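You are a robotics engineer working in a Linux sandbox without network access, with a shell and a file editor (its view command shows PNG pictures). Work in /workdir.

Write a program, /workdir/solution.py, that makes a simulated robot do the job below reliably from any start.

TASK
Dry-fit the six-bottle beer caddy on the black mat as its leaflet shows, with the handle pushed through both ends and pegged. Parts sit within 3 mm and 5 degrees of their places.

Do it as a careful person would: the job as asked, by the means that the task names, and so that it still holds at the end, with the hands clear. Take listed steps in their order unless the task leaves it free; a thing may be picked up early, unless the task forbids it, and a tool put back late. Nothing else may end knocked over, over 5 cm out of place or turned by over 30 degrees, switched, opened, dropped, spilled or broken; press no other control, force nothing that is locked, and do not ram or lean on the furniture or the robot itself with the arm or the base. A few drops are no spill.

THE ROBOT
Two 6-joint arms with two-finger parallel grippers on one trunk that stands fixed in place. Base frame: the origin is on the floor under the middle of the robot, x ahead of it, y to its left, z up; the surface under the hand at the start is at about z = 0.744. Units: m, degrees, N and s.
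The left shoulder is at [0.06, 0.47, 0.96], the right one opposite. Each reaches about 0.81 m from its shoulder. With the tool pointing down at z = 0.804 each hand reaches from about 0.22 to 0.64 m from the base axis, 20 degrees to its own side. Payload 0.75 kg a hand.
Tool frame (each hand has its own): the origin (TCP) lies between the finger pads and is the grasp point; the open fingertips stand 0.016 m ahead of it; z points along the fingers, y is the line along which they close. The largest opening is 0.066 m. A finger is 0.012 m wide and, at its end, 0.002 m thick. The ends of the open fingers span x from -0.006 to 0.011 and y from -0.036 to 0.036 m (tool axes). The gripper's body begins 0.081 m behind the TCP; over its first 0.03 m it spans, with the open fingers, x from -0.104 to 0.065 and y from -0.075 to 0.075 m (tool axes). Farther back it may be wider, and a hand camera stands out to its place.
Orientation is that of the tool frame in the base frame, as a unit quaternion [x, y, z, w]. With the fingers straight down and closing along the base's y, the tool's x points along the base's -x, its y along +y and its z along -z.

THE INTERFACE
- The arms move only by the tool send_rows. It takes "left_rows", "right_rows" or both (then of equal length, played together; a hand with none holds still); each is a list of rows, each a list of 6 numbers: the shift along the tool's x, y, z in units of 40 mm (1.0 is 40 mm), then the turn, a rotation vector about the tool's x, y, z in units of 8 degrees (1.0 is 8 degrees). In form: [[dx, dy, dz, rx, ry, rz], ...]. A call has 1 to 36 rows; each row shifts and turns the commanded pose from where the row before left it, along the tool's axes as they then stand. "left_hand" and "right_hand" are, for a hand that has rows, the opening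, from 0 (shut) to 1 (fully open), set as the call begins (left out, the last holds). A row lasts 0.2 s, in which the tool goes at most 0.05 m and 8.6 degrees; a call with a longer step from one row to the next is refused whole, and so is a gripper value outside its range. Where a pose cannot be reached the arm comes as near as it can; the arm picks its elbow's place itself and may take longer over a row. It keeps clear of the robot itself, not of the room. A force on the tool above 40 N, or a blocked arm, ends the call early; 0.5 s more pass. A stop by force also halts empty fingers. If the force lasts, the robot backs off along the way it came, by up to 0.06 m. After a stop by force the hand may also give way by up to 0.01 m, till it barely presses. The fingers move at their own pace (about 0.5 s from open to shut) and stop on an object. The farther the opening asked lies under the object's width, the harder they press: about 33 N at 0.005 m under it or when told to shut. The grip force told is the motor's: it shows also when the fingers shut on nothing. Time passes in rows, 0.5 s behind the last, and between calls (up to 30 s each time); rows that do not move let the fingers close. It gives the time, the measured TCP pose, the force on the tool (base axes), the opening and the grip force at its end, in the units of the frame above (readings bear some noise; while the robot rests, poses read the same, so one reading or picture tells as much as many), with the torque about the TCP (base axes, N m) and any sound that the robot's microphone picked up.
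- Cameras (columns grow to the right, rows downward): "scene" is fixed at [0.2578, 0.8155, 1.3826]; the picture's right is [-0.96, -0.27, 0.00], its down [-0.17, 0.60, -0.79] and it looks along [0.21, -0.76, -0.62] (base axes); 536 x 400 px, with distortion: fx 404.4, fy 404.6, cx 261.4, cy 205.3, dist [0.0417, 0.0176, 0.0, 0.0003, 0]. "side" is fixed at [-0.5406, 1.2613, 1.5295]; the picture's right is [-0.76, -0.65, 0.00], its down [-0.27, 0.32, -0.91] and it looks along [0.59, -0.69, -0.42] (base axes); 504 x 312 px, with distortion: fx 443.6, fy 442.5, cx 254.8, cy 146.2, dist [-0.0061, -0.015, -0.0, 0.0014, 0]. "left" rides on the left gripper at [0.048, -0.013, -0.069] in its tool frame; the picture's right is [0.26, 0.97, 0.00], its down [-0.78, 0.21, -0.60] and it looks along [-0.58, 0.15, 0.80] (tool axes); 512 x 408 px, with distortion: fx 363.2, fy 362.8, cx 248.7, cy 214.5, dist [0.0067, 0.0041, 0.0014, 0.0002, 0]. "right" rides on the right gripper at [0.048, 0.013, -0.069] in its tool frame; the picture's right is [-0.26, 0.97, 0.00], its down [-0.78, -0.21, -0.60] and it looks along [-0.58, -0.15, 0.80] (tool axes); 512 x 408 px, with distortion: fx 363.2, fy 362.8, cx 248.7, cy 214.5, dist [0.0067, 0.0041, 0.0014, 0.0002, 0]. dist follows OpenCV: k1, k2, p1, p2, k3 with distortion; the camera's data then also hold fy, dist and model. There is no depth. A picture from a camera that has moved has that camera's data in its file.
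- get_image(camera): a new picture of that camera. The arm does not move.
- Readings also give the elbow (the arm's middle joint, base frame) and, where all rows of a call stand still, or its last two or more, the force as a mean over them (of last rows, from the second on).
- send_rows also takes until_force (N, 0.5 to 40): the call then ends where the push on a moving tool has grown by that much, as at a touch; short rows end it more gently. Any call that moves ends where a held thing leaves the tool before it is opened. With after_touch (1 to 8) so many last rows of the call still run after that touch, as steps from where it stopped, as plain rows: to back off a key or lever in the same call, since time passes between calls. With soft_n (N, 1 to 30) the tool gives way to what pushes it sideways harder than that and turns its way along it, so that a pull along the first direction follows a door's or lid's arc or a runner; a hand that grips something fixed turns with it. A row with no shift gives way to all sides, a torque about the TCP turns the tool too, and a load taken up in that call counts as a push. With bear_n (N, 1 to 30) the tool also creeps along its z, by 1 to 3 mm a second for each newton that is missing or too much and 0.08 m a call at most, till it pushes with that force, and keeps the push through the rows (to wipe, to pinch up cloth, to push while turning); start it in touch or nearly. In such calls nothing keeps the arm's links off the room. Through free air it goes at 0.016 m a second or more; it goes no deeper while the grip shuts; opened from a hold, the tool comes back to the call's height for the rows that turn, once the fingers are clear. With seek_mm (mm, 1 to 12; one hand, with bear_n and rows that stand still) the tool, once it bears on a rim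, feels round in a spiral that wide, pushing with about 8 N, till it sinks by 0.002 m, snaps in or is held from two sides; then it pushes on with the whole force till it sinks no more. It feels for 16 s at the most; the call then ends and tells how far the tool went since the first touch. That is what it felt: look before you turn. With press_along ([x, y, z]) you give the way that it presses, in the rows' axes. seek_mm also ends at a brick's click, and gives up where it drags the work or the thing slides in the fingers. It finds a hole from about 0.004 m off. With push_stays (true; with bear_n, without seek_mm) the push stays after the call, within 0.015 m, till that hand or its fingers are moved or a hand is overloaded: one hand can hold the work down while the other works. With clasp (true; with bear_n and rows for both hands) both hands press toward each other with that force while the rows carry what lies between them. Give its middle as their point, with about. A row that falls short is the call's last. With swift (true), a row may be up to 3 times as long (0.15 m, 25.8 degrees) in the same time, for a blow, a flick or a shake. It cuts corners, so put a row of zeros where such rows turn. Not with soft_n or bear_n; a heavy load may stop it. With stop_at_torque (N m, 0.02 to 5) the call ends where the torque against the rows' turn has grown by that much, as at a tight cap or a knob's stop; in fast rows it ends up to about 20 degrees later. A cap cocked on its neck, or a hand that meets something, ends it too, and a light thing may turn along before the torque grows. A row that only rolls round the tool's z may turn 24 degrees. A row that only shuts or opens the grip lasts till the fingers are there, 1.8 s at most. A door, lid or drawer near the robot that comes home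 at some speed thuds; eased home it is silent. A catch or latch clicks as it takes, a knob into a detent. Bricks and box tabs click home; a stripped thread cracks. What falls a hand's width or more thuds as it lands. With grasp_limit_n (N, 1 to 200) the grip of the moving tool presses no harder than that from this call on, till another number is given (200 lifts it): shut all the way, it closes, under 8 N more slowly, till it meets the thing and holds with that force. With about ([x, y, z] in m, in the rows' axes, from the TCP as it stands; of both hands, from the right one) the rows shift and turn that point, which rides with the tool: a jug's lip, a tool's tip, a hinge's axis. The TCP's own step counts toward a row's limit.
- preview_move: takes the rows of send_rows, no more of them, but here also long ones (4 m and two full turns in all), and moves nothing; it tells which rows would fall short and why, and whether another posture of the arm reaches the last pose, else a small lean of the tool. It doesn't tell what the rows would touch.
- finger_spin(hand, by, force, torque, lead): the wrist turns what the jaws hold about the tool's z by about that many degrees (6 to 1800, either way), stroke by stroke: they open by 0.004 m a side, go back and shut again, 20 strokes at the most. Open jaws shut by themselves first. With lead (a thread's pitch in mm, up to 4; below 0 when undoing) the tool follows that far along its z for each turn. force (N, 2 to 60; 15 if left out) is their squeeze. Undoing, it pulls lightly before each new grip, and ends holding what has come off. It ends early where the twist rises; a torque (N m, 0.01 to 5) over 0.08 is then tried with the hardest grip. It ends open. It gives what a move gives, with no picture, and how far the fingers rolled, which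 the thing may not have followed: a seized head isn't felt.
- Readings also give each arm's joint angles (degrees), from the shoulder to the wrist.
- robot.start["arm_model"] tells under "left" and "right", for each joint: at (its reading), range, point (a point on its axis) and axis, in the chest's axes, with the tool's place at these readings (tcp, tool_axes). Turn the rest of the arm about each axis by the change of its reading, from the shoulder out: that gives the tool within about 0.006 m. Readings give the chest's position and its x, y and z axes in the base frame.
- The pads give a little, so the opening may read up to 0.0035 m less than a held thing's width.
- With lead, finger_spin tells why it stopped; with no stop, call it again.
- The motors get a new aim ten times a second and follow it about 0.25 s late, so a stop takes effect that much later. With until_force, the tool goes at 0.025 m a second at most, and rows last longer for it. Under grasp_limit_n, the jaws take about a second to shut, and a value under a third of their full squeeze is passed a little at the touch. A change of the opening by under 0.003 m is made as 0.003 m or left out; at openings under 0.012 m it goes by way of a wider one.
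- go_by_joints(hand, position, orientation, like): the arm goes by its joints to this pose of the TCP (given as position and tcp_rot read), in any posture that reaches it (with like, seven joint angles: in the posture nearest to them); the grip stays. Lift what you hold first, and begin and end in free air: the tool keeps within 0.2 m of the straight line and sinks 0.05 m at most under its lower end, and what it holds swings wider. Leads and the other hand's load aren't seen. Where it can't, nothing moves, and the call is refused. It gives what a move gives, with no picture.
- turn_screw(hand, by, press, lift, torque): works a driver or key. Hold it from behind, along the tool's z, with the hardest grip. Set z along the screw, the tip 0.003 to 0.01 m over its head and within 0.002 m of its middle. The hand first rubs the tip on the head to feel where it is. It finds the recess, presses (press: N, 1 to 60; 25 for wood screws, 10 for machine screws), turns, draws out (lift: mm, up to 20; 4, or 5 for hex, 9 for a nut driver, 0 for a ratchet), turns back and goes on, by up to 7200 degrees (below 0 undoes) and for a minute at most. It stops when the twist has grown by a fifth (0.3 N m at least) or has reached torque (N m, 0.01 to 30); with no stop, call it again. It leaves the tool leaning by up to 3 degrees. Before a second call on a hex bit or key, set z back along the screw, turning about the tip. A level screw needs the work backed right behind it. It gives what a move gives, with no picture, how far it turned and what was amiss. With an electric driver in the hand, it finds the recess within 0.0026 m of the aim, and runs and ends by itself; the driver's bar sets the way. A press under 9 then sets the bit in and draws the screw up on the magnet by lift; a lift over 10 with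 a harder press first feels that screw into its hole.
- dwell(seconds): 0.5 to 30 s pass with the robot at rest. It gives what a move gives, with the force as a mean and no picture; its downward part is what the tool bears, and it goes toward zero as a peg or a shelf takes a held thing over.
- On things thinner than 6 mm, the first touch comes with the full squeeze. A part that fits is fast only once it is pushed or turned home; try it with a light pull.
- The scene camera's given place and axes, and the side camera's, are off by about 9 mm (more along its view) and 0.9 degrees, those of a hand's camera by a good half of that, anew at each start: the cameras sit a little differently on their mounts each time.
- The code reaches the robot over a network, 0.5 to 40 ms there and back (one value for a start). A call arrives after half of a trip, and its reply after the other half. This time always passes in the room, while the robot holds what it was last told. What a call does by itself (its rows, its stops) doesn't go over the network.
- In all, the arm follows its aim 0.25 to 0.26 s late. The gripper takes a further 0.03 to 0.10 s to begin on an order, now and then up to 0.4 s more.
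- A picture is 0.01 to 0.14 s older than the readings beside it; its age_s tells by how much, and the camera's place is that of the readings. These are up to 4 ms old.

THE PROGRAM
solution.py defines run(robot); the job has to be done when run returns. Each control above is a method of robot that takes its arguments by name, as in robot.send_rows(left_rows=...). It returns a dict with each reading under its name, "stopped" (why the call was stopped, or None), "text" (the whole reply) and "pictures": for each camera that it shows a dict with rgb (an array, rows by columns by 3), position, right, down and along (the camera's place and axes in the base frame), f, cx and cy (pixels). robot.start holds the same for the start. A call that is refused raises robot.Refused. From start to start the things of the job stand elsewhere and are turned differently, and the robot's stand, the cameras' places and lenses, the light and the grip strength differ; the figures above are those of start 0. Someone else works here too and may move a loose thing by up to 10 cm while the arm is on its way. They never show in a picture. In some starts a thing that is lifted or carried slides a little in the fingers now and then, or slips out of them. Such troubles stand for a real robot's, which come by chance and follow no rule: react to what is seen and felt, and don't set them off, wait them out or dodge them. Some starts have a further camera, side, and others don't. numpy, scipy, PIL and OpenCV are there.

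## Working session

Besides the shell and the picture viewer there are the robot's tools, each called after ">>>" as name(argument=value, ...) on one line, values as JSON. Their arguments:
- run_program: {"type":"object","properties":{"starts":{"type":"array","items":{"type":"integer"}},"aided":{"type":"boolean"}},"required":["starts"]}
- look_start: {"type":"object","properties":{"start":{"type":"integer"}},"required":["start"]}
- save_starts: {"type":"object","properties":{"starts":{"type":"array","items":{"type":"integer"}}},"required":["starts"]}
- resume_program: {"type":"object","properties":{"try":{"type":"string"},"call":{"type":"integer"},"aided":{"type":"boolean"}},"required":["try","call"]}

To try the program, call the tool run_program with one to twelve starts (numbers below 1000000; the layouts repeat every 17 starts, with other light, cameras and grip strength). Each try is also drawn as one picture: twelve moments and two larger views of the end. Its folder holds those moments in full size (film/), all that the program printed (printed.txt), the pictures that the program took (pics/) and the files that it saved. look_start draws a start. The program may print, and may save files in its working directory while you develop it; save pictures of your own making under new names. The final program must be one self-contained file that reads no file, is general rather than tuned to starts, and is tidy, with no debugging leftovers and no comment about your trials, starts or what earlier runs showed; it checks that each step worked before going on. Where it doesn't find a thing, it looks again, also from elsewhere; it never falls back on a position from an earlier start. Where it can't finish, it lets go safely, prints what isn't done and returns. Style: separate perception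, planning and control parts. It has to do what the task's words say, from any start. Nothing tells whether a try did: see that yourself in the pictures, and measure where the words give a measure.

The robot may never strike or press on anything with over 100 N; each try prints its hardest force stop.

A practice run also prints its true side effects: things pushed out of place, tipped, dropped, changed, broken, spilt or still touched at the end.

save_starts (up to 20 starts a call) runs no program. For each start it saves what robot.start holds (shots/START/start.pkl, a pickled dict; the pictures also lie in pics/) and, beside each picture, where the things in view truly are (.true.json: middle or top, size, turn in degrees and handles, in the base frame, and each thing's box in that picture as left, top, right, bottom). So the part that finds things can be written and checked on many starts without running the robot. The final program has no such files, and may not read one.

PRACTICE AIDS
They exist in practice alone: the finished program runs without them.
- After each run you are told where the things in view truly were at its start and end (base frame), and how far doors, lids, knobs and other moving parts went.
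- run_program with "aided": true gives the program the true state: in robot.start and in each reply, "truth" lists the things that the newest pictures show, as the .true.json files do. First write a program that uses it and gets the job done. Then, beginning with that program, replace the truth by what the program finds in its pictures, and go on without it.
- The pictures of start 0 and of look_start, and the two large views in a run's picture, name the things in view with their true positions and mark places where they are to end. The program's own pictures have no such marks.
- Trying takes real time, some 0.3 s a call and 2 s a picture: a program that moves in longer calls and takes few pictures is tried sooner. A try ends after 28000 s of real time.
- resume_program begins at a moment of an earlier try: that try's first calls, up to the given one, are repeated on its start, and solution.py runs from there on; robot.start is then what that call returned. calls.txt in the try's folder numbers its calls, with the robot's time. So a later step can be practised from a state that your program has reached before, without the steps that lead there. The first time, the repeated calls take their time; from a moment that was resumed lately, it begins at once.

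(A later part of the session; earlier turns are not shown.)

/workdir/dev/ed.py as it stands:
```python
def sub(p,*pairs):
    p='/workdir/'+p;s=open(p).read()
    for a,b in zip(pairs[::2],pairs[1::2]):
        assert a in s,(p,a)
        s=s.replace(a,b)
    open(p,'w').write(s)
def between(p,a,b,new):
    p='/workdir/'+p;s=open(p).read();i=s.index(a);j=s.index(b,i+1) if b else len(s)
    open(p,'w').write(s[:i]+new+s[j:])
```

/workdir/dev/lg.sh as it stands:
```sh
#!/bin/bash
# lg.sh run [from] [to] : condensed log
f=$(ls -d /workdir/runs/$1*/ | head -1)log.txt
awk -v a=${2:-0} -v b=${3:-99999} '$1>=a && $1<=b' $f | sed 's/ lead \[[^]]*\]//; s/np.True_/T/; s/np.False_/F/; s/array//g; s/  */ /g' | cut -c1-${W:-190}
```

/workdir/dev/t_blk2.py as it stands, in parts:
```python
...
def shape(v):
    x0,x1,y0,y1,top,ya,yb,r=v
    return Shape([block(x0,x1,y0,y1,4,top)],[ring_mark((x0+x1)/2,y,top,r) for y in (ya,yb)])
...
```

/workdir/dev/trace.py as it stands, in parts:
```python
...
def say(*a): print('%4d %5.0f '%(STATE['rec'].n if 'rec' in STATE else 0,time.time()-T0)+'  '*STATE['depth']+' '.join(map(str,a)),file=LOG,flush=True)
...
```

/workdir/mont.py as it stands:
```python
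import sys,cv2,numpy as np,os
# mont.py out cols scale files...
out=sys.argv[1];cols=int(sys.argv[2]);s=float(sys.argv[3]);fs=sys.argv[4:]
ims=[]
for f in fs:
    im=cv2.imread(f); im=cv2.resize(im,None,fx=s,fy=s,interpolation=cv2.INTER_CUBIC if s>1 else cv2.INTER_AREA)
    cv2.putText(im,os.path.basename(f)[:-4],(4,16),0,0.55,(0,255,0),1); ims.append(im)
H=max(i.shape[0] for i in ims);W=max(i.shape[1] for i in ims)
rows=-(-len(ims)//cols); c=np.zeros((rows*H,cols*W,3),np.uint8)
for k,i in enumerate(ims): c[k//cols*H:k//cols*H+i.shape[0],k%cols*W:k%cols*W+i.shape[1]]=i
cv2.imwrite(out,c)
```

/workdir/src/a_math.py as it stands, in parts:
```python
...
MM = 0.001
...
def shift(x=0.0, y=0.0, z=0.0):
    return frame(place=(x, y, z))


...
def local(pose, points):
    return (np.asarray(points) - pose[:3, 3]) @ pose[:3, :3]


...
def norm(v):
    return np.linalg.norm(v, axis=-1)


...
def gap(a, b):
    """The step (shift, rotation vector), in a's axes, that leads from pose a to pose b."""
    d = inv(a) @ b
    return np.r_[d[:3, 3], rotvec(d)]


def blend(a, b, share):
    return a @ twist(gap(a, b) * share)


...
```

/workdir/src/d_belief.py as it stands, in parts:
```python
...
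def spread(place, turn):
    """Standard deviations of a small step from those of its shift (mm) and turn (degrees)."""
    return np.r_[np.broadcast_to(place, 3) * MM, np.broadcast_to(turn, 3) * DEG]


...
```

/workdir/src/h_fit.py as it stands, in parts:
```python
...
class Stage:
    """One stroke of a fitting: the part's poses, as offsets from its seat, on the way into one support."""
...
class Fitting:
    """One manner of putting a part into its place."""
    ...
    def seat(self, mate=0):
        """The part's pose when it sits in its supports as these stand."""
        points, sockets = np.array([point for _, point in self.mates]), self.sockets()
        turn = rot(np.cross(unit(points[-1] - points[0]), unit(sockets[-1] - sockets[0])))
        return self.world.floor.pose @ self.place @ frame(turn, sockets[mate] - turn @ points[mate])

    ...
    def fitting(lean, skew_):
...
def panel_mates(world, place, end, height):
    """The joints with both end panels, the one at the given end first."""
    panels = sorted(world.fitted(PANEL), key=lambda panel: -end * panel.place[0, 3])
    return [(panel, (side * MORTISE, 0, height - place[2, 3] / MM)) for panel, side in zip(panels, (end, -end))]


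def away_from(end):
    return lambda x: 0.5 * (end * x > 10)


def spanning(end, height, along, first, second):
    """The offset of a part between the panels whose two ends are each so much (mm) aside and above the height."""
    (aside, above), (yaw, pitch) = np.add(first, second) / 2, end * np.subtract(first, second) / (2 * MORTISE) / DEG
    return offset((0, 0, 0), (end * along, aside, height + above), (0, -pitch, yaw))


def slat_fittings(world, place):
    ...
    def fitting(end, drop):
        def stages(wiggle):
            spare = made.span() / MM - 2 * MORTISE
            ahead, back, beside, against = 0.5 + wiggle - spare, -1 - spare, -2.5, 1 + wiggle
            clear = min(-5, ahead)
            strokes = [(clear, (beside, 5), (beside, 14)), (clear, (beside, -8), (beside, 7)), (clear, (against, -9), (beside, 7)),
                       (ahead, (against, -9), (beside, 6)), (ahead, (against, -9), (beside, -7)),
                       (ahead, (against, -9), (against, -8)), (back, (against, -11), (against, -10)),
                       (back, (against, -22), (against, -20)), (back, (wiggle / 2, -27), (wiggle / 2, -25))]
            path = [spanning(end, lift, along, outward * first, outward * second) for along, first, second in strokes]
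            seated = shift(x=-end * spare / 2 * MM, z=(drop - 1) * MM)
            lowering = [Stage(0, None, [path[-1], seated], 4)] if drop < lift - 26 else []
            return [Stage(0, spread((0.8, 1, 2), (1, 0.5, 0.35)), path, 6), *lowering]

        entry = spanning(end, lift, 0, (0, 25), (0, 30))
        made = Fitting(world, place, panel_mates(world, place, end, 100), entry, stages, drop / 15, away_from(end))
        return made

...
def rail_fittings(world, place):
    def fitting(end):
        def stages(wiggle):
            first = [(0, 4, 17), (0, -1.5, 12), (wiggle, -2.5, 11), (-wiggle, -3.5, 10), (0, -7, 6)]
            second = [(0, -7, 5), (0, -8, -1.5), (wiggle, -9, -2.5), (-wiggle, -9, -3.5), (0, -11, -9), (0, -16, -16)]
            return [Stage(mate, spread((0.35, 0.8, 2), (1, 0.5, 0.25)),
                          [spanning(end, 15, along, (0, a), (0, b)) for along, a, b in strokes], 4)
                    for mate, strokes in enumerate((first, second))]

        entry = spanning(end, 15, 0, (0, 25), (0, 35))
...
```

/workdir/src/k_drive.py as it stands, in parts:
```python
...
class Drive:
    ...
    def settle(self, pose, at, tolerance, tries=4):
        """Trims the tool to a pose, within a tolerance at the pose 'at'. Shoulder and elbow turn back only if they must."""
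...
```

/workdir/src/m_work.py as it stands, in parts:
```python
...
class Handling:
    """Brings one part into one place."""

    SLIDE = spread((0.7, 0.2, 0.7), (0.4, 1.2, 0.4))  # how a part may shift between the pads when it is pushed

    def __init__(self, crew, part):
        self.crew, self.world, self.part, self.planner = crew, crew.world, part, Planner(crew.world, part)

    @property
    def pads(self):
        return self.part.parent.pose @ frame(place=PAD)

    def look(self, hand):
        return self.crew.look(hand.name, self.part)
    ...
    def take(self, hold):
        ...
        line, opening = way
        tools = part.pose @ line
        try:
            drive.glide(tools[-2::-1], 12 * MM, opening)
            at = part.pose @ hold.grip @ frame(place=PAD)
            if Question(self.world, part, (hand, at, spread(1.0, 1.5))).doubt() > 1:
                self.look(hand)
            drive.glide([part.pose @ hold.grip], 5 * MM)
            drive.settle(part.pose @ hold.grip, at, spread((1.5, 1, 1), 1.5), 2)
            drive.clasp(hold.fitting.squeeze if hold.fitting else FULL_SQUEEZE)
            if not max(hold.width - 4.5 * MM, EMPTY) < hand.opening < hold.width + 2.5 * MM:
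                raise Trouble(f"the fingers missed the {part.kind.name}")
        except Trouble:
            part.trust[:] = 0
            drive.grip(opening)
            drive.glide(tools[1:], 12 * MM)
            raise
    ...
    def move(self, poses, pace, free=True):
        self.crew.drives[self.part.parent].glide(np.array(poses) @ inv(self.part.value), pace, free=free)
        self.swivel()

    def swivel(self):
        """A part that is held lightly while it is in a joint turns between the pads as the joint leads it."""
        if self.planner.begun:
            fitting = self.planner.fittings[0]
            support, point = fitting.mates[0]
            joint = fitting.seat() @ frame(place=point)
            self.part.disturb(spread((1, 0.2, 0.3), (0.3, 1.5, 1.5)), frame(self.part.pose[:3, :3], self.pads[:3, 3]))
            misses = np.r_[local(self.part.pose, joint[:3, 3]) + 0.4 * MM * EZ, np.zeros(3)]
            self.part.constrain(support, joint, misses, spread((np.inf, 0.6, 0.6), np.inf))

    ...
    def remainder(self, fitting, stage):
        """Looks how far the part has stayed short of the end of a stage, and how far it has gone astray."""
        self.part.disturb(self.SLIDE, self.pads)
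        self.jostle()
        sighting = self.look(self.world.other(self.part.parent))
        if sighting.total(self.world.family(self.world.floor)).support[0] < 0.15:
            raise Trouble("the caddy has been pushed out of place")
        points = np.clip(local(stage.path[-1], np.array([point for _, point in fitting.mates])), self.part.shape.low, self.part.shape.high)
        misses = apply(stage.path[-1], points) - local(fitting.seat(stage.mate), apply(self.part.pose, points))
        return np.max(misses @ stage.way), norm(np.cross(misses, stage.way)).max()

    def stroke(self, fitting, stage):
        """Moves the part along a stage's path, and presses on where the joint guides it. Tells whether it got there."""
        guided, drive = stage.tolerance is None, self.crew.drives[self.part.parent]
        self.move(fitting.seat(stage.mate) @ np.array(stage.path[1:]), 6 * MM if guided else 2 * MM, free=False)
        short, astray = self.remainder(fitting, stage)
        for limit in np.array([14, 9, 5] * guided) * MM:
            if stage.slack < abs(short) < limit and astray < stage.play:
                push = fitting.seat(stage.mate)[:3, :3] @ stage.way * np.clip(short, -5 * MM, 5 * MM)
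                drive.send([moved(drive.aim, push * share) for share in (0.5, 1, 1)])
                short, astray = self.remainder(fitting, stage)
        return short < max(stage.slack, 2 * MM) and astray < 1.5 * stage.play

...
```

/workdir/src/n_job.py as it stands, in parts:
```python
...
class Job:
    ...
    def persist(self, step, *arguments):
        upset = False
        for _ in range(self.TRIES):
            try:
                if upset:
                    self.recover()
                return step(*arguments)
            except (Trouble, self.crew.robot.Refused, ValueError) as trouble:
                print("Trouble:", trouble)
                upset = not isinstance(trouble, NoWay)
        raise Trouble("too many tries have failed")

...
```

View /workdir/v/a.jpg

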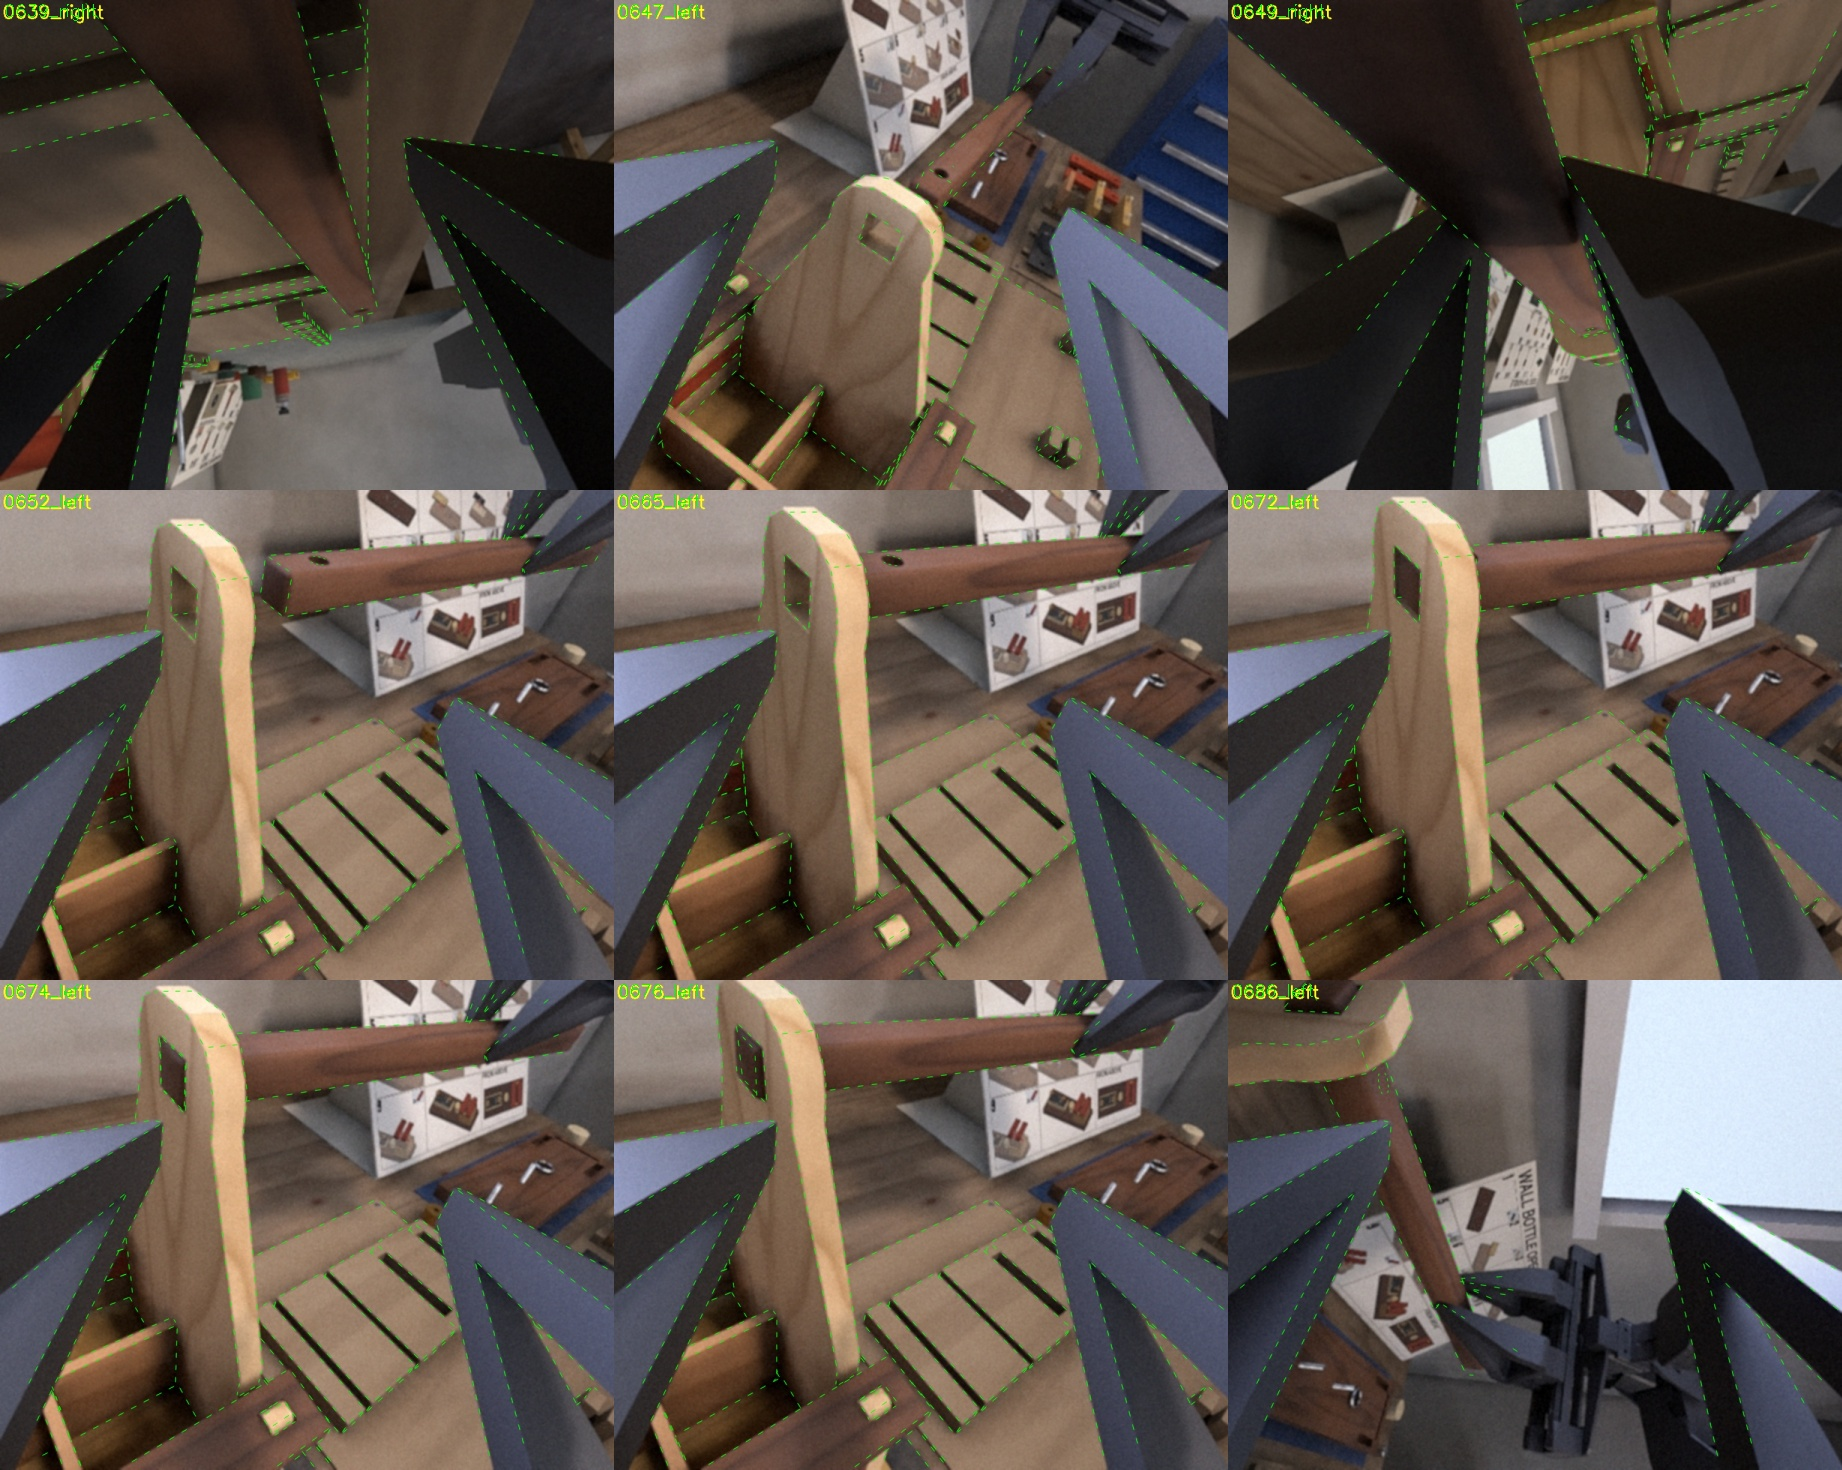

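```bash
cd /workdir && W=200 dev/lg.sh 033_start103 399 445; python3 mont.py v/a.jpg 3 0.6 $(for n in 0405_left 0408_left 0411_right 0414_right 0419_left 0424_right 0429_right 0437_left 0441_left; do echo runs/033_start103/ov/$n.jpg; done)
```

```text
 399 494 regain -> ('end_panel0', False)
 399 494 look -> left floor0 458/0.68 end_panel1 1137/0.55 short_divider0 186/0.68 short_divider1 118/0.74 red_slat0 89/0.71 pale_slat0 671/0.57 | inhand [ 1.6 -0.4 1.7 -0.8 10. 0.4]
 400 495 glide -> right err [-1. 0.6 1.9] 1.3 F [-17. -4. 1.] w 4.8
 400 495 settle [ 0.4 0.7 -1. -1.3 0.2 -0.1]
 403 497 settle -> [ 0. -0.2 -0.1 -1.1 0. -0.2]
 403 497 line_up -> doubt 1.13
 403 497 stroke 
 404 501 glide -> right err [1.8 0.1 3.5] 0.9 F [23. 5. -7.] w 4.8
 405 502 regain -> ('end_panel0', False)
 405 503 look -> left floor0 469/0.69 end_panel1 1053/0.54 short_divider0 186/0.72 short_divider1 118/0.66 red_slat0 88/0.68 pale_slat0 711/0.63 | inhand [ 1.6 -0.4 1.3 -1.7 11. 0.7]
 405 503 remainder -> 2.7 of 6.0 astray 1.9 off [-1. -0.3 1.9 -0.2 -0.4 0.6]
 405 503 stroke -> True
 406 503 grip -> right F [-4. -1. -3.] w 19.8
 407 504 glide -> right err [-0.1 -0.2 -1.8] 0.7 F [ 22. 4. -10.] w 19.8
 408 505 regain -> ('pale_slat0', False)
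 408 505 look -> left floor0 553/0.65 end_panel0 103/0.15 end_panel1 1104/0.54 short_divider0 185/0.67 short_divider1 118/0.54 red_slat0 88/0.73 pale_slat0 645/0.14!
 409 506 regain -> ('end_panel0', False)
 409 506 look -> left floor0 468/0.67 end_panel0 70/-0.03! end_panel1 1096/0.56 short_divider0 185/0.69 short_divider1 118/0.51 red_slat0 88/0.71 pale_slat0 558/0.37
 409 506 fit -> (([ 3.3, 1.4, 68.3, 3. , -0.7, 0.4]), 'floor', ([ 2.3, 1.3, 0.3, 0.3, -0.2, -3.3]))
 409 506 adopt -> ('pale_slat0', F, ([ 3.3, 1.4, 68.3, 3. , -0.7, 0.4]))
 409 506 recover 
 409 506 inspect pale_slat0 trust [0. 0.]
 409 507 best -> right promise 1.57
 410 508 travel -> 4 corners q[ 29. 38. 56. 40. 49. 117.] right err [-2.2 4.3 -4.8] 0.6 F [22. 12. 1.] w 66.0
 411 510 regain -> ('pale_slat0', True)
 411 510 regain -> ('end_panel0', False)
 411 510 look -> right floor0 487/0.42 end_panel0 664/0.15! end_panel1 916/0.50 long_divider0 781/0.59 short_divider0 569/0.70 short_divider1 545/0.63 red_slat0 105/0.67 red_slat1 104/0.77 pale_slat0 
 411 510 inspect -> trust [0.5 0.5]
 411 510 inspect pale_slat0 trust [0.5 0.5]
 411 510 best -> right promise 1.53
 413 512 travel -> 3 corners q[ 22. 41. 58. 43. 38. 164.] right err [ 0.6 -2.4 0.2] 0.5 F [5. 2. 4.] w 66.0
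 414 514 regain -> ('pale_slat0', True)
 414 514 regain -> ('end_panel0', True)
 414 514 look -> right floor0 693/0.57 end_panel0 842/0.44 end_panel1 785/0.50 long_divider0 352/0.56 short_divider0 219/0.59 short_divider1 430/0.58 red_slat0 141/0.43 red_slat1 101/0.44 pale_slat0 8
 414 514 inspect -> trust [0.5 0.5]
 414 514 inspect pale_slat0 trust [0.5 0.5]
 414 514 best -> right promise 2.61
 415 517 travel -> 4 corners q[ 53. 54. 37. -26. 68. 88.] right err [ 2.8 -1.7 5.6] 0.8 F [ 0. -0. 4.] w 66.0
 416 518 regain -> ('pale_slat0', False)
 416 518 regain -> ('long_divider0', True)
 416 518 look -> right floor0 249/0.71 end_panel0 436/0.39 end_panel1 141/0.48 long_divider0 531/0.71 short_divider0 646/0.75 short_divider1 288/0.60 pale_slat0 1150/0.06!
 416 518 inspect -> trust [-1. 0.51]
 416 518 seek pale_slat0
 416 518 inspect pale_slat0 trust [0. 0.]
 416 519 best -> left promise 0.87
 418 521 travel -> 3 corners q[ 11. 38. 77. -8. 38. -114.] left err [-0.4 -1.6 -1.4] 0.4 F [ 2. -0. 4.] w 65.8
 419 522 regain -> ('pale_slat0', False)
 419 523 look -> left floor0 148/0.68 pale_slat0 1251/0.02! pale_slat1 325/0.53 peg1 119/0.65
 419 523 inspect -> trust [-1. -0.58]
 420 524 look -> scene end_panel0 210/0.08! end_panel1 217/0.48 long_divider0 62/0.37 short_divider0 86/0.63 red_slat0 294/0.40 red_slat1 388/0.54 pale_slat1 406/0.45 pale_slat2 422/0.44 pale_slat3 44
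 421 526 look -> side floor0 318/0.48 end_panel0 680/0.07! end_panel1 337/0.37 long_divider0 71/0.49 short_divider0 107/0.51 short_divider1 147/0.51 top_rail0 272/0.42 top_rail1 188/0.44
 421 530 best -> [629. -7. 845.] x[-0.05 -1. 0.04] z[0.01 0.04 1. ] score 531 wit 3 [(180, 666), (177, 498), (146, 430), (0, 0), (0, 5), (-1, 10)]
 421 530 inspect pale_slat0 trust [0. 0.]
 421 530 best -> right promise 1.34
 422 532 regain -> ('long_divider0', False)
 422 532 look -> right floor0 255/0.61 end_panel0 462/0.46 end_panel1 205/0.41 long_divider0 582/0.61! short_divider0 662/0.76 short_divider1 288/0.57 pale_slat0 1139/0.73
 422 532 inspect -> trust [3. 0.19]
 422 532 inspect pale_slat0 trust [3. 0.19]
 422 533 best -> right promise 1.70
 423 535 travel -> 4 corners q[ 27. 43. 43. 15. 59. -131.] right err [-1.6 0.7 -0.7] 0.5 F [27. 14. 4.] w 66.0
 424 536 regain -> ('end_panel0', True)
 424 536 look -> right floor0 407/0.69 end_panel0 1376/0.51 end_panel1 1175/0.53 long_divider0 266/0.57 short_divider0 176/0.66 short_divider1 341/0.59 pale_slat0 868/0.75 pale_slat1 147/0.60 pale_sla
 424 536 inspect -> trust [3. 2.22]
 424 536 seek -> (False, '[630. -8. 843.] x[-0.05 -1. 0.07] z[0.02 0.07 1. ]')
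 424 536 adopt -> ('pale_slat0', F, ([ 0.3, 1.2, 57.5, -0.9, -3.6, 0.4]))
 424 536 plan -> [('right', 8.9)]
 424 536 take pale_slat0 right c[125. -0. -9.] tilt 64 head 87 q[15. 64. 48. 70. 66. 78.] cost 8.9
 426 539 travel -> 3 corners q[ 7. 55. 58. 68. 72. 74.] right err [ 1.1 -1.7 2.3] 0.3 F [ 0. -0. 4.] w 66.0
 427 540 look -> right floor0 810/0.64 end_panel0 795/0.55 pale_slat0 243/0.48
 428 541 glide -> right err [ 0.2 -0.8 3. ] 0.4 F [-18. -4. 5.] w 34.0
 429 542 look -> right floor0 821/0.71 end_panel0 1232/0.56 pale_slat0 481/0.50
 430 543 glide -> right err [ 1. -0.4 0.8] 0.5 F [-20. -5. 4.] w 34.0
 430 543 settle [-0.7 -1.1 0.7 0.4 -0.2 -0.2]
 431 543 settle -> [-1.1 -0.3 0.7 0. -0.2 -0.1]
 432 544 take -> [ 1. 0. -0.7 -0. 0.2 0. ]
 433 545 glide -> right err [-1.3 -0.7 -7.7] 0.9 F [ 5. 2. -10.] w 4.9
 433 545 plan -> [('right', 13.3)]
 433 545 fit pale_slat0 fitting 4.5 right c[125. 0. -8.] tilt 67 head 87 q[14. 64. 47. 73. 67. 75.] cost 13.3
 434 546 travel -> 2 corners q[14. 59. 47. 70. 68. 81.] right err [-0.6 0.2 -0.4] 0.6 F [20. 5. -8.] w 4.9
 434 546 line_up 
 434 546 best -> left promise 1.12
 436 550 travel -> 2 corners q[18. 43. 63. 53. 52. 75.] left err [0.3 0.7 0.5] 0.1 F [-17. 6. 1.] w 65.8
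 437 551 look -> left floor0 427/0.66 end_panel1 939/0.47 short_divider1 89/0.78 pale_slat0 583/0.67 | inhand [ 1.1 0. -0.1 0.5 2.2 0.5]
 438 552 glide -> right err [ 0.1 -0.4 -0.1] 0.5 F [-2. 0. 1.] w 4.9
 439 553 look -> left floor0 298/0.62 end_panel1 937/0.48 short_divider1 88/0.75 pale_slat0 570/0.69 | inhand [1. 0.1 0. 0.6 2.3 0.6]
 439 553 settle [-0.4 0.8 1.1 -0.5 0.3 -0.2]
 439 553 settle -> [-0.4 0.8 1.1 -0.5 0.3 -0.2]
 439 553 line_up -> doubt 0.71
 439 553 stroke 
 440 558 glide -> right err [2. 0.3 6.8] 1.0 F [11. 2. 3.] w 4.9
 441 559 look -> left floor0 252/0.58 end_panel1 855/0.51 short_divider1 88/0.61 pale_slat0 636/0.73 | inhand [ 0.7 -0. 0. -1. 2.4 1. ]
 441 559 remainder -> 10.9 of 6.0 astray 5.1 off [-1.4 -4.3 9.5 0.3 0.7 -0.3]
 441 559 stroke -> False
 442 561 glide -> right err [-0.5 0.5 -3.3] 0.4 F [ 15. 4. -11.] w 4.9
 442 561 line_up 
 442 561 best -> left promise 0.85
 443 562 look -> left floor0 416/0.66 end_panel1 924/0.47 short_divider1 89/0.74 pale_slat0 561/0.65 | inhand [ 0.6 -0.1 -0. -0.6 2.1 0.9]
 443 562 line_up TROUBLE the pale slat has shifted too far in the fingers
 443 562 back_out 
 444 563 glide -> right err [-0.5 -1.3 -0.3] 0.4 F [-23. -5. 1.] w 4.9
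 444 563 fit TROUBLE the pale slat has shifted too far in the fingers
 444 563 recover 
 445 564 regain -> ('pale_slat0', False)
 445 564 regain -> ('end_panel0', False)
 445 564 regain -> ('long_divider0', True)
 445 565 regain -> ('end_panel1', False)
 445 565 regain -> ('floor0', False)
 445 565 look -> right floor0 168/0.30 end_panel0 392/-0.01! end_panel1 289/0.19! long_divider0 175/0.39 short_divider1 249/0.30 pale_slat0 678/0.05! | inhand [ 0.1 -0.4 0.3 -0.4 2.1 1.1]
 445 566 plan -> [('right', 0.0), ('left', 20.2)]
```

View /workdir/v/a.jpg

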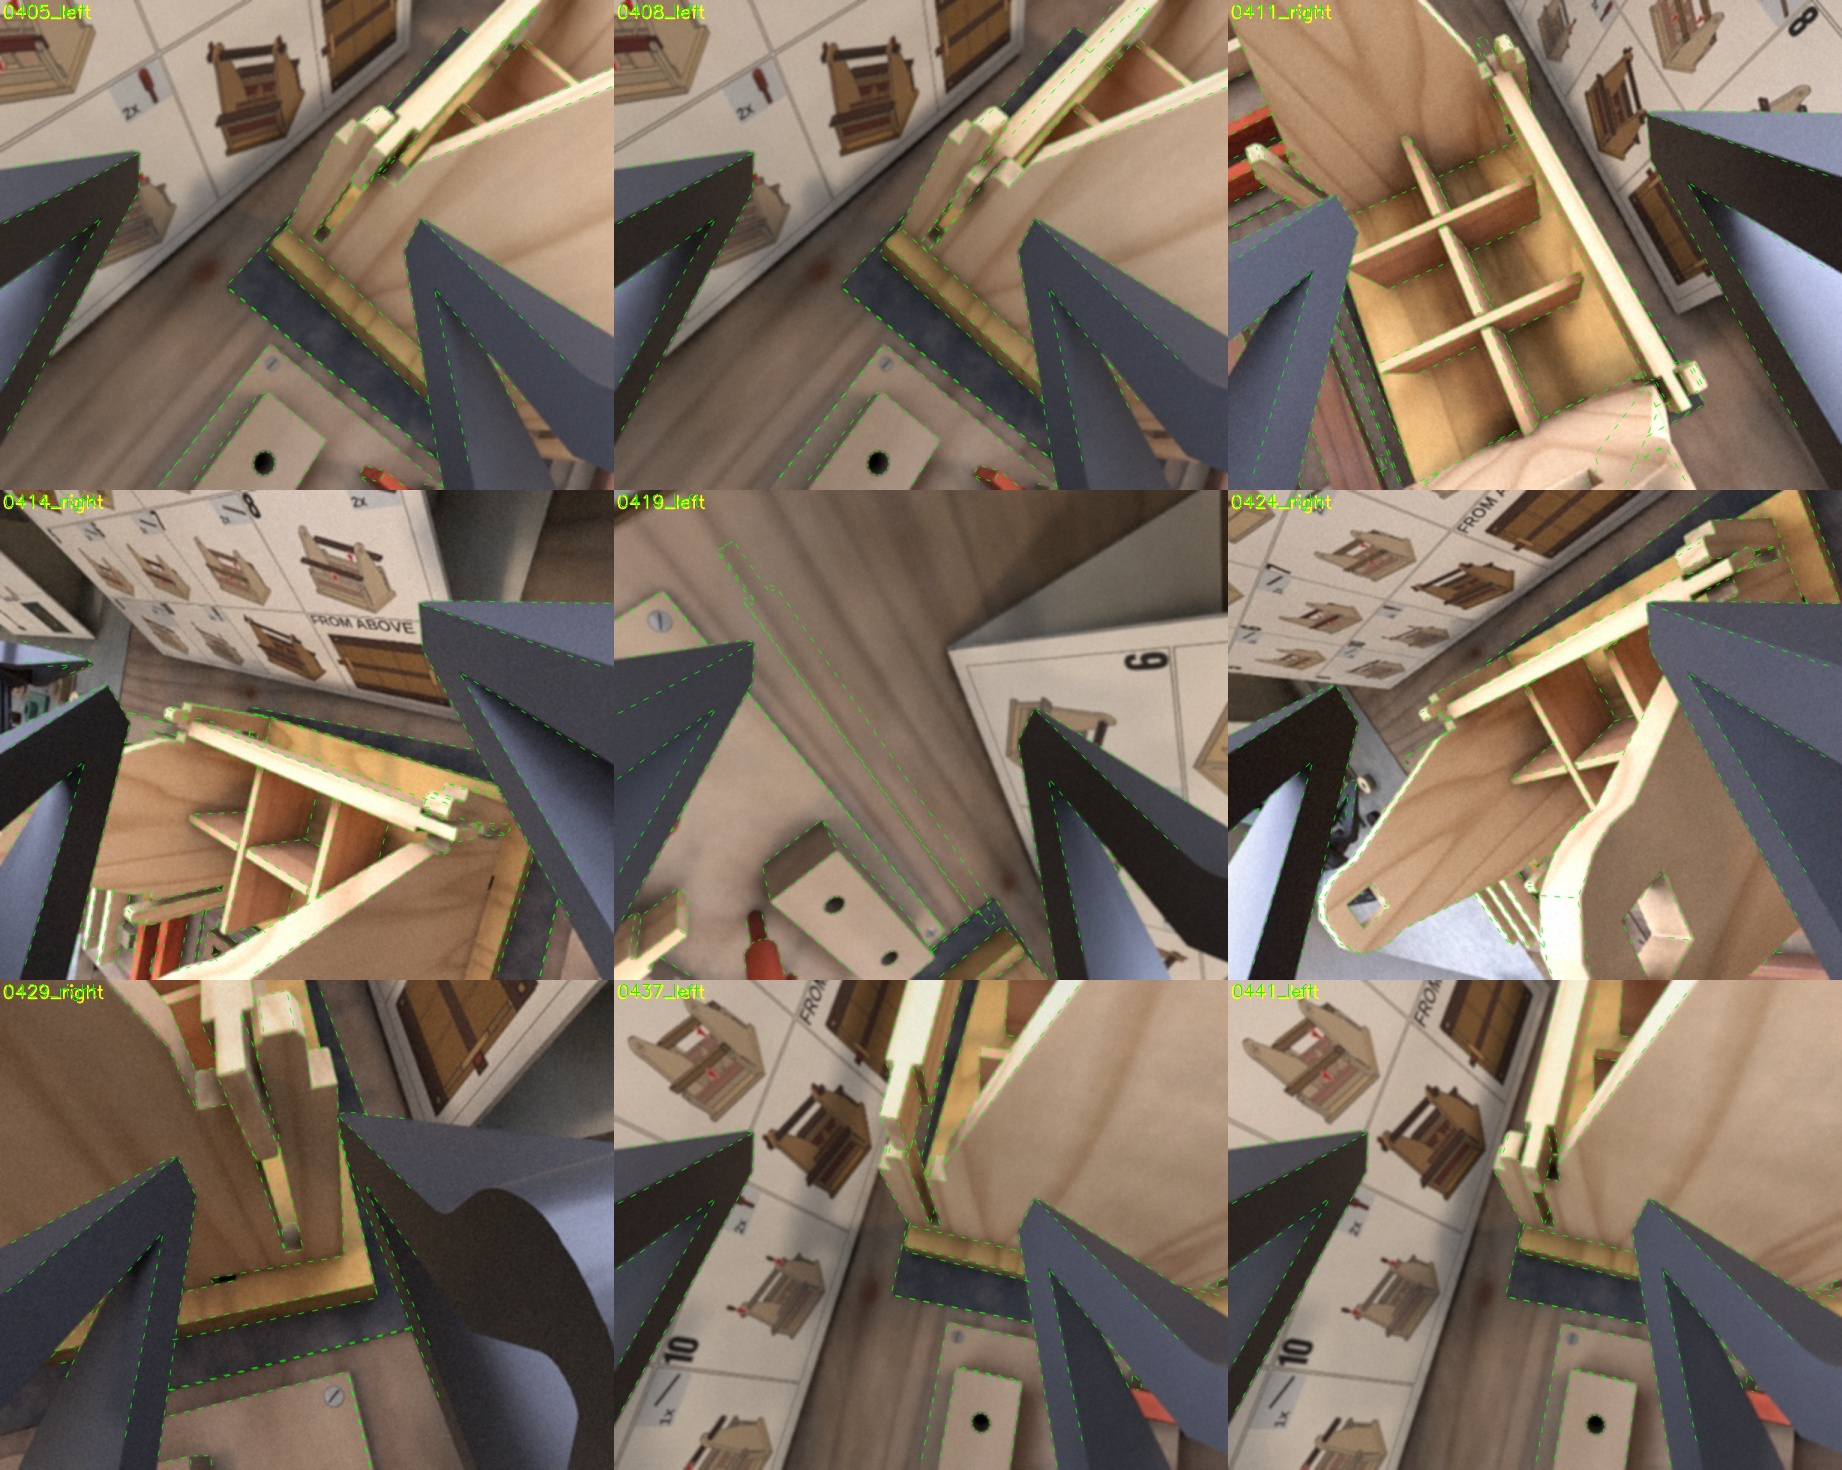

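```bash
cd /workdir && python3 --version && cp -r src src_bak_ctx12 && cat > /tmp/e1.py <<'EOF'
exec(open('/workdir/dev/ed.py').read())
sub('src/h_fit.py',
"ahead, back, beside, against = 0.5 + wiggle - spare, -1 - spare, -2.5, 1 + wiggle",
"ahead, back, beside, against = 0.5 + wiggle - spare, -3 - spare, -2.5, 1 + wiggle",
"""            lowering = [Stage(0, None, [path[-1], seated], 4)] if drop < lift - 26 else []
            return [Stage(0, spread((0.8, 1, 2), (1, 0.5, 0.35)), path, 6), *lowering]
""",
"""            lowering = [Stage(1, None, [path[-1], seated], 4)] if drop < lift - 26 else []
            return [Stage(1, spread((0.8, 1, 2), (1, 0.5, 0.35)), path, 7.5), *lowering]
""",
"made = Fitting(world, place, panel_mates(world, place, end, 100), entry, stages, drop / 15, away_from(end))",
"made = Fitting(world, place, panel_mates(world, place, -end, 100), entry, stages, drop / 15, away_from(end))",
"""            second = [(0, -7, 5), (0, -8, -1.5), (wiggle, -9, -2.5), (-wiggle, -9, -3.5), (0, -11, -9), (0, -16, -16)]
            return [Stage(mate, spread((0.35, 0.8, 2), (1, 0.5, 0.25)),
                          [spanning(end, 15, along, (0, a), (0, b)) for along, a, b in strokes], 4)
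                    for mate, strokes in enumerate((first, second))]
""",
"""            second = [(0, -8, 5), (0, -9, -1.5), (wiggle, -9, -2.5), (-wiggle, -9, -3.5), (0, -9, -5), (0, -9, -9)]
            first, second = ([spanning(end, 15, along, (0, a), (0, b)) for along, a, b in strokes] for strokes in (first, second))
            tolerance = spread((0.35, 0.8, 2), (1, 0.5, 0.25))
            return [Stage(0, tolerance, first, 5), Stage(1, tolerance, second, 5.5), Stage(1, None, [second[-1], shift(z=-MM)], 3.5)]
""",
"first = [(0, 4, 17), (0, -1.5, 12), (wiggle, -2.5, 11), (-wiggle, -3.5, 10), (0, -7, 6)]",
"first = [(0, 4, 17), (0, -1.5, 12), (wiggle, -2.5, 11), (-wiggle, -3.5, 10), (0, -5, 8), (0, -8, 5)]")
sub('src/m_work.py',
"""        points = np.clip(local(stage.path[-1], np.array([point for _, point in fitting.mates])), self.part.shape.low, self.part.shape.high)
""",
"""        joints = np.array([point for _, point in fitting.mates[:stage.mate + 1]])
        points = np.clip(local(stage.path[-1], joints), self.part.shape.low, self.part.shape.high)
""",
"""        self.move(fitting.seat(stage.mate) @ np.array(stage.path[1:]), 6 * MM if guided else 2 * MM, free=False)
""",
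"""        poses = fitting.seat(stage.mate) @ np.array(stage.path[1:])
        if guided:
            self.thrust(poses)
        else:
            self.move(poses, 2 * MM, free=False)
""",
"""    def swivel(self):
""",
'''    def thrust(self, poses):
        """Goes through poses, but never aims far ahead of the part, so that a jam builds up little force."""
        for pose in poses:
            before = np.inf
            while (distance := norm(gap(self.part.pose, pose)[:3])) > self.AHEAD:
                if before - distance < 4 * MM:
                    return
                self.move([blend(self.part.pose, pose, self.AHEAD / distance)], 6 * MM, free=False)
                before = distance
            self.move([pose], 6 * MM, free=False)

    def swivel(self):
''',
"""  # how a part may shift between the pads when it is pushed
""",
"""  # how a part may shift between the pads when it is pushed
    AHEAD = 20 * MM
""",
"drive.settle(part.pose @ hold.grip, at, spread((1.5, 1, 1), 1.5), 2)",
"drive.settle(part.pose @ hold.grip, at, spread((1.5, 1.5, 1), 1.5), 3)")
EOF
python3 /tmp/e1.py; cat dev/ex6.py; cat src/a_math.py | sed -n 1,124p
```

```text
Python 3.13.15
def run(robot):
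    cfg=eval(open('/workdir/dev/cfg').read());R=Rec(robot,cfg.get('call',0))
    try:
        if cfg.get('run'):
            J,first=restore('/workdir/runs/%s/ck/%d.pkl'%(cfg['run'],cfg['call']));J.sightings=[]
        else: J,first=Job(R),0
        STATE['world']=J.world;steps=J.steps();persist=Job.persist
        def traced(J,*step):
            k=next((k for k,s in enumerate(steps) if s is not None and len(s)==len(step) and all(a is b or a==b if not isinstance(a,np.ndarray) else a is b for a,b in zip(s[:4],step))),None)
            if k is not None: checkpoint((J,k),'%d %s'%(k,step[1].name if len(step)>1 else step[0].__name__))
            return persist(J,*step)
        Job.persist=traced;Job.steps=lambda J:steps[first:cfg.get('until',99)]
        J.run()
        for p in J.world.fitted(): say('END',nm(p),sp(gap(p.place,p.value) if p.kind is not FLOOR else gap(J.world.mat.pose@ON_MAT,p.pose)),'trust %s'%p.trust)
    except Exception: traceback.print_exc()
    print('calls',R.n,'wait %.0f total %.0f'%(R.wait,time.time()-T0))
from contextlib import contextmanager, suppress
from copy import copy
from functools import cached_property

import cv2
import numpy as np
from scipy.spatial import cKDTree
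from scipy.spatial.transform import Rotation

MM = 0.001
DEG = np.pi / 180
HANDS = ("left", "right")
EX, EY, EZ = np.eye(3)


# ---------------------------------------------------------------- rigid motions

def rot(vector):
    return cv2.Rodrigues(np.asarray(vector, float))[0]


def rotvec(matrix):
    return Rotation.from_matrix(matrix[..., :3, :3]).as_rotvec()


def spin(axis, angles):
    """Turns about one of the three axes."""
    i, j = (axis + 1) % 3, (axis + 2) % 3
    out = np.zeros(np.shape(angles) + (3, 3))
    out[..., axis, axis] = 1
    out[..., i, i] = out[..., j, j] = np.cos(angles)
    out[..., j, i] = np.sin(angles)
    out[..., i, j] = -out[..., j, i]
    return out


def rx(angles):
    return spin(0, angles)


def ry(angles):
    return spin(1, angles)


def rz(angles):
    return spin(2, angles)


def frame(turn=np.eye(3), place=(0, 0, 0)):
    pose = np.zeros(np.broadcast_shapes(np.shape(turn)[:-2], np.shape(place)[:-1]) + (4, 4))
    pose[..., :3, :3], pose[..., :3, 3], pose[..., 3, 3] = turn, place, 1
    return pose


def shift(x=0.0, y=0.0, z=0.0):
    return frame(place=(x, y, z))


def inv(pose):
    back = np.swapaxes(pose[..., :3, :3], -1, -2)
    return frame(back, -(back @ pose[..., :3, 3:])[..., 0])


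def apply(pose, points):
    return np.asarray(points) @ pose[:3, :3].T + pose[:3, 3]


def local(pose, points):
    return (np.asarray(points) - pose[:3, 3]) @ pose[:3, :3]


def unit(v):
    v = np.asarray(v, float)
    return v / np.maximum(np.linalg.norm(v, axis=-1, keepdims=True), 1e-12)


def norm(v):
    return np.linalg.norm(v, axis=-1)


def skew(v):
    return np.array([[0, -v[2], v[1]], [v[2], 0, -v[0]], [-v[1], v[0], 0]])


def twist(step):
    """The pose of a small step (shift, rotation vector)."""
    return frame(rot(step[3:]), step[:3])


def gap(a, b):
    """The step (shift, rotation vector), in a's axes, that leads from pose a to pose b."""
    d = inv(a) @ b
    return np.r_[d[:3, 3], rotvec(d)]


def blend(a, b, share):
    return a @ twist(gap(a, b) * share)


def about(point, turn):
    """The motion that turns space about a point."""
    return frame(turn, point - turn @ point)


def adjoint(pose):
    """Carries a small step from the axes of a pose into those of its parent."""
    out = np.zeros((6, 6))
    out[:3, :3] = out[3:, 3:] = pose[:3, :3]
    out[:3, 3:] = skew(pose[:3, 3]) @ pose[:3, :3]
    return out


def moved(poses, offset):
    """Poses shifted by an offset in their parent's axes."""
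    return frame(place=offset) @ poses


def grid(*values):
    """Every combination of the values, as one flat array for each."""
    return [column.ravel() for column in np.meshgrid(*values, indexing="ij")]


def heading(pose):
    return np.arctan2(pose[1, 0], pose[0, 0])
```

```bash
cd /workdir && cat > /tmp/e2.py <<'EOF'
exec(open('/workdir/dev/ed.py').read())
sub('src/h_fit.py',
"ahead, back, beside, against = 0.5 + wiggle - spare, -3 - spare, -2.5, 1 + wiggle",
"ahead, back, beside, against = 0.5 + wiggle - spare, -1 - spare, -2.5, 1 + wiggle",
"""(back, (against, -11), (against, -10)),
                       (back, (against, -22), (against, -20)),""",
"""(back - 2.5, (against, -11), (against, -10)),
                       (back - 2.5, (against, -22), (against, -20)),""",
"""            lowering = [Stage(1, None, [path[-1], seated], 4)] if drop < lift - 26 else []
            return [Stage(1, spread((0.8, 1, 2), (1, 0.5, 0.35)), path, 7.5), *lowering]
""",
"""            lowering = [Stage(0, None, [path[-1], seated], 4)] if drop < lift - 26 else []
            return [Stage(0, spread((0.8, 1, 2), (1, 0.5, 0.35)), path, 7.5), *lowering]
""",
"panel_mates(world, place, -end, 100)", "panel_mates(world, place, end, 100)")
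sub('src/m_work.py',
"fitting.mates[:stage.mate + 1]", "fitting.mates")
sub('src/n_job.py',
"""            except (Trouble, self.crew.robot.Refused, ValueError) as trouble:
""",
"""            except Exception as trouble:  # whatever has gone wrong, the hands must not be left holding something
""")
s=open('dev/trace.py').read()
if 'UNEXPECTED' not in s:
    s+='''
def guard(cls,name):
    f=getattr(cls,name)
    @functools.wraps(f)
    def g(self,*a,**k):
        try: return f(self,*a,**k)
        except Trouble: raise
        except Exception: say('UNEXPECTED TROUBLE',traceback.format_exc());traceback.print_exc();raise
    setattr(cls,name,g)
for n in ('fill','survey','set_floor','inspect','let_go','recover'): guard(Job,n)
'''
    open('dev/trace.py','w').write(s)
EOF
python3 /tmp/e2.py; echo "dict(run='033_start103', call=232, until=10)" > dev/cfg; python3 build.py dev/trace.py dev/ex6.py; cat build.py
```

```text
3484 lines
# build.py [dev files...] -> solution.py
import sys,glob
src=''.join(open(f).read().rstrip('\n')+'\n' for f in sorted(glob.glob('src/*.py')))
if __name__=='__main__':
    for f in sys.argv[1:]: src+='\n\n'+open(f).read()
    open('solution.py','w').write(src);print(len(src.splitlines()),'lines')
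```

>>> resume_program(try="033_start103", call=232)

```text
start 103: the program ran to its end; ended at 617 s after 95 calls; force stops 0; side effects: none; picture: runs/034_start103/film.png
truly, at the start (base frame, m): caddy floor middle [0.552, -0.002, 0.751], turned -90.0 degrees; end panel middle [0.505, -0.332, 0.874], turned 0.0 degrees; pale slat middle [0.419, 0.395, 0.763], turned 0.0 degrees; red slat middle [0.419, 0.226, 0.763], turned 0.0 degrees; pale slat middle [0.419, 0.311, 0.763], turned 0.0 degrees; top rail middle [0.354, -0.009, 0.757], turned -90.0 degrees; short divider middle [0.505, -0.207, 0.781], turned 0.0 degrees; handle peg middle [0.552, 0.271, 0.77], turned 124.0 degrees; end panel middle [0.505, -0.396, 0.874], turned 0.0 degrees; pale slat middle [0.419, 0.353, 0.763], turned 0.0 degrees; red slat middle [0.419, 0.185, 0.763], turned 0.0 degrees; pale slat middle [0.647, 0.291, 0.753], turned -90.0 degrees; top rail middle [0.412, -0.002, 0.757], turned -90.0 degrees; short divider middle [0.505, -0.267, 0.781], turned 0.0 degrees; handle peg middle [0.576, 0.362, 0.77], turned -61.0 degrees; long divider middle [0.335, -0.293, 0.786], turned -90.0 degrees
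truly, at the end (base frame, m): caddy floor middle [0.552, -0.004, 0.751], turned -94.0 degrees; end panel middle [0.545, -0.116, 0.872], turned -3.0 degrees; pale slat middle [0.419, 0.395, 0.763], turned 0.0 degrees; red slat middle [0.419, 0.226, 0.763], turned 0.0 degrees; pale slat middle [0.476, 0.001, 0.785], turned 87.0 degrees; top rail middle [0.354, -0.009, 0.757], turned -90.0 degrees; short divider middle [0.549, -0.04, 0.795], turned -4.0 degrees; handle peg middle [0.552, 0.271, 0.77], turned 124.0 degrees; end panel middle [0.558, 0.108, 0.872], turned 176.0 degrees; pale slat middle [0.419, 0.353, 0.763], turned 0.0 degrees; red slat middle [0.628, -0.008, 0.811], turned 86.0 degrees; pale slat middle [0.627, -0.008, 0.785], turned -93.0 degrees; top rail middle [0.412, -0.002, 0.757], turned -90.0 degrees; short divider middle [0.555, 0.032, 0.795], turned -4.0 degrees; handle peg middle [0.576, 0.362, 0.77], turned -61.0 degrees; long divider middle [0.552, -0.004, 0.792], turned -94.0 degrees
Not done: one red slat is not fitted; one pale slat is not fitted; one pale slat is not fitted; one top rail is not fitted; one top rail is not fitted; one handle is not fitted; one peg is not fitted; one peg is not fitted
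calls 327 wait 87 total 237
```

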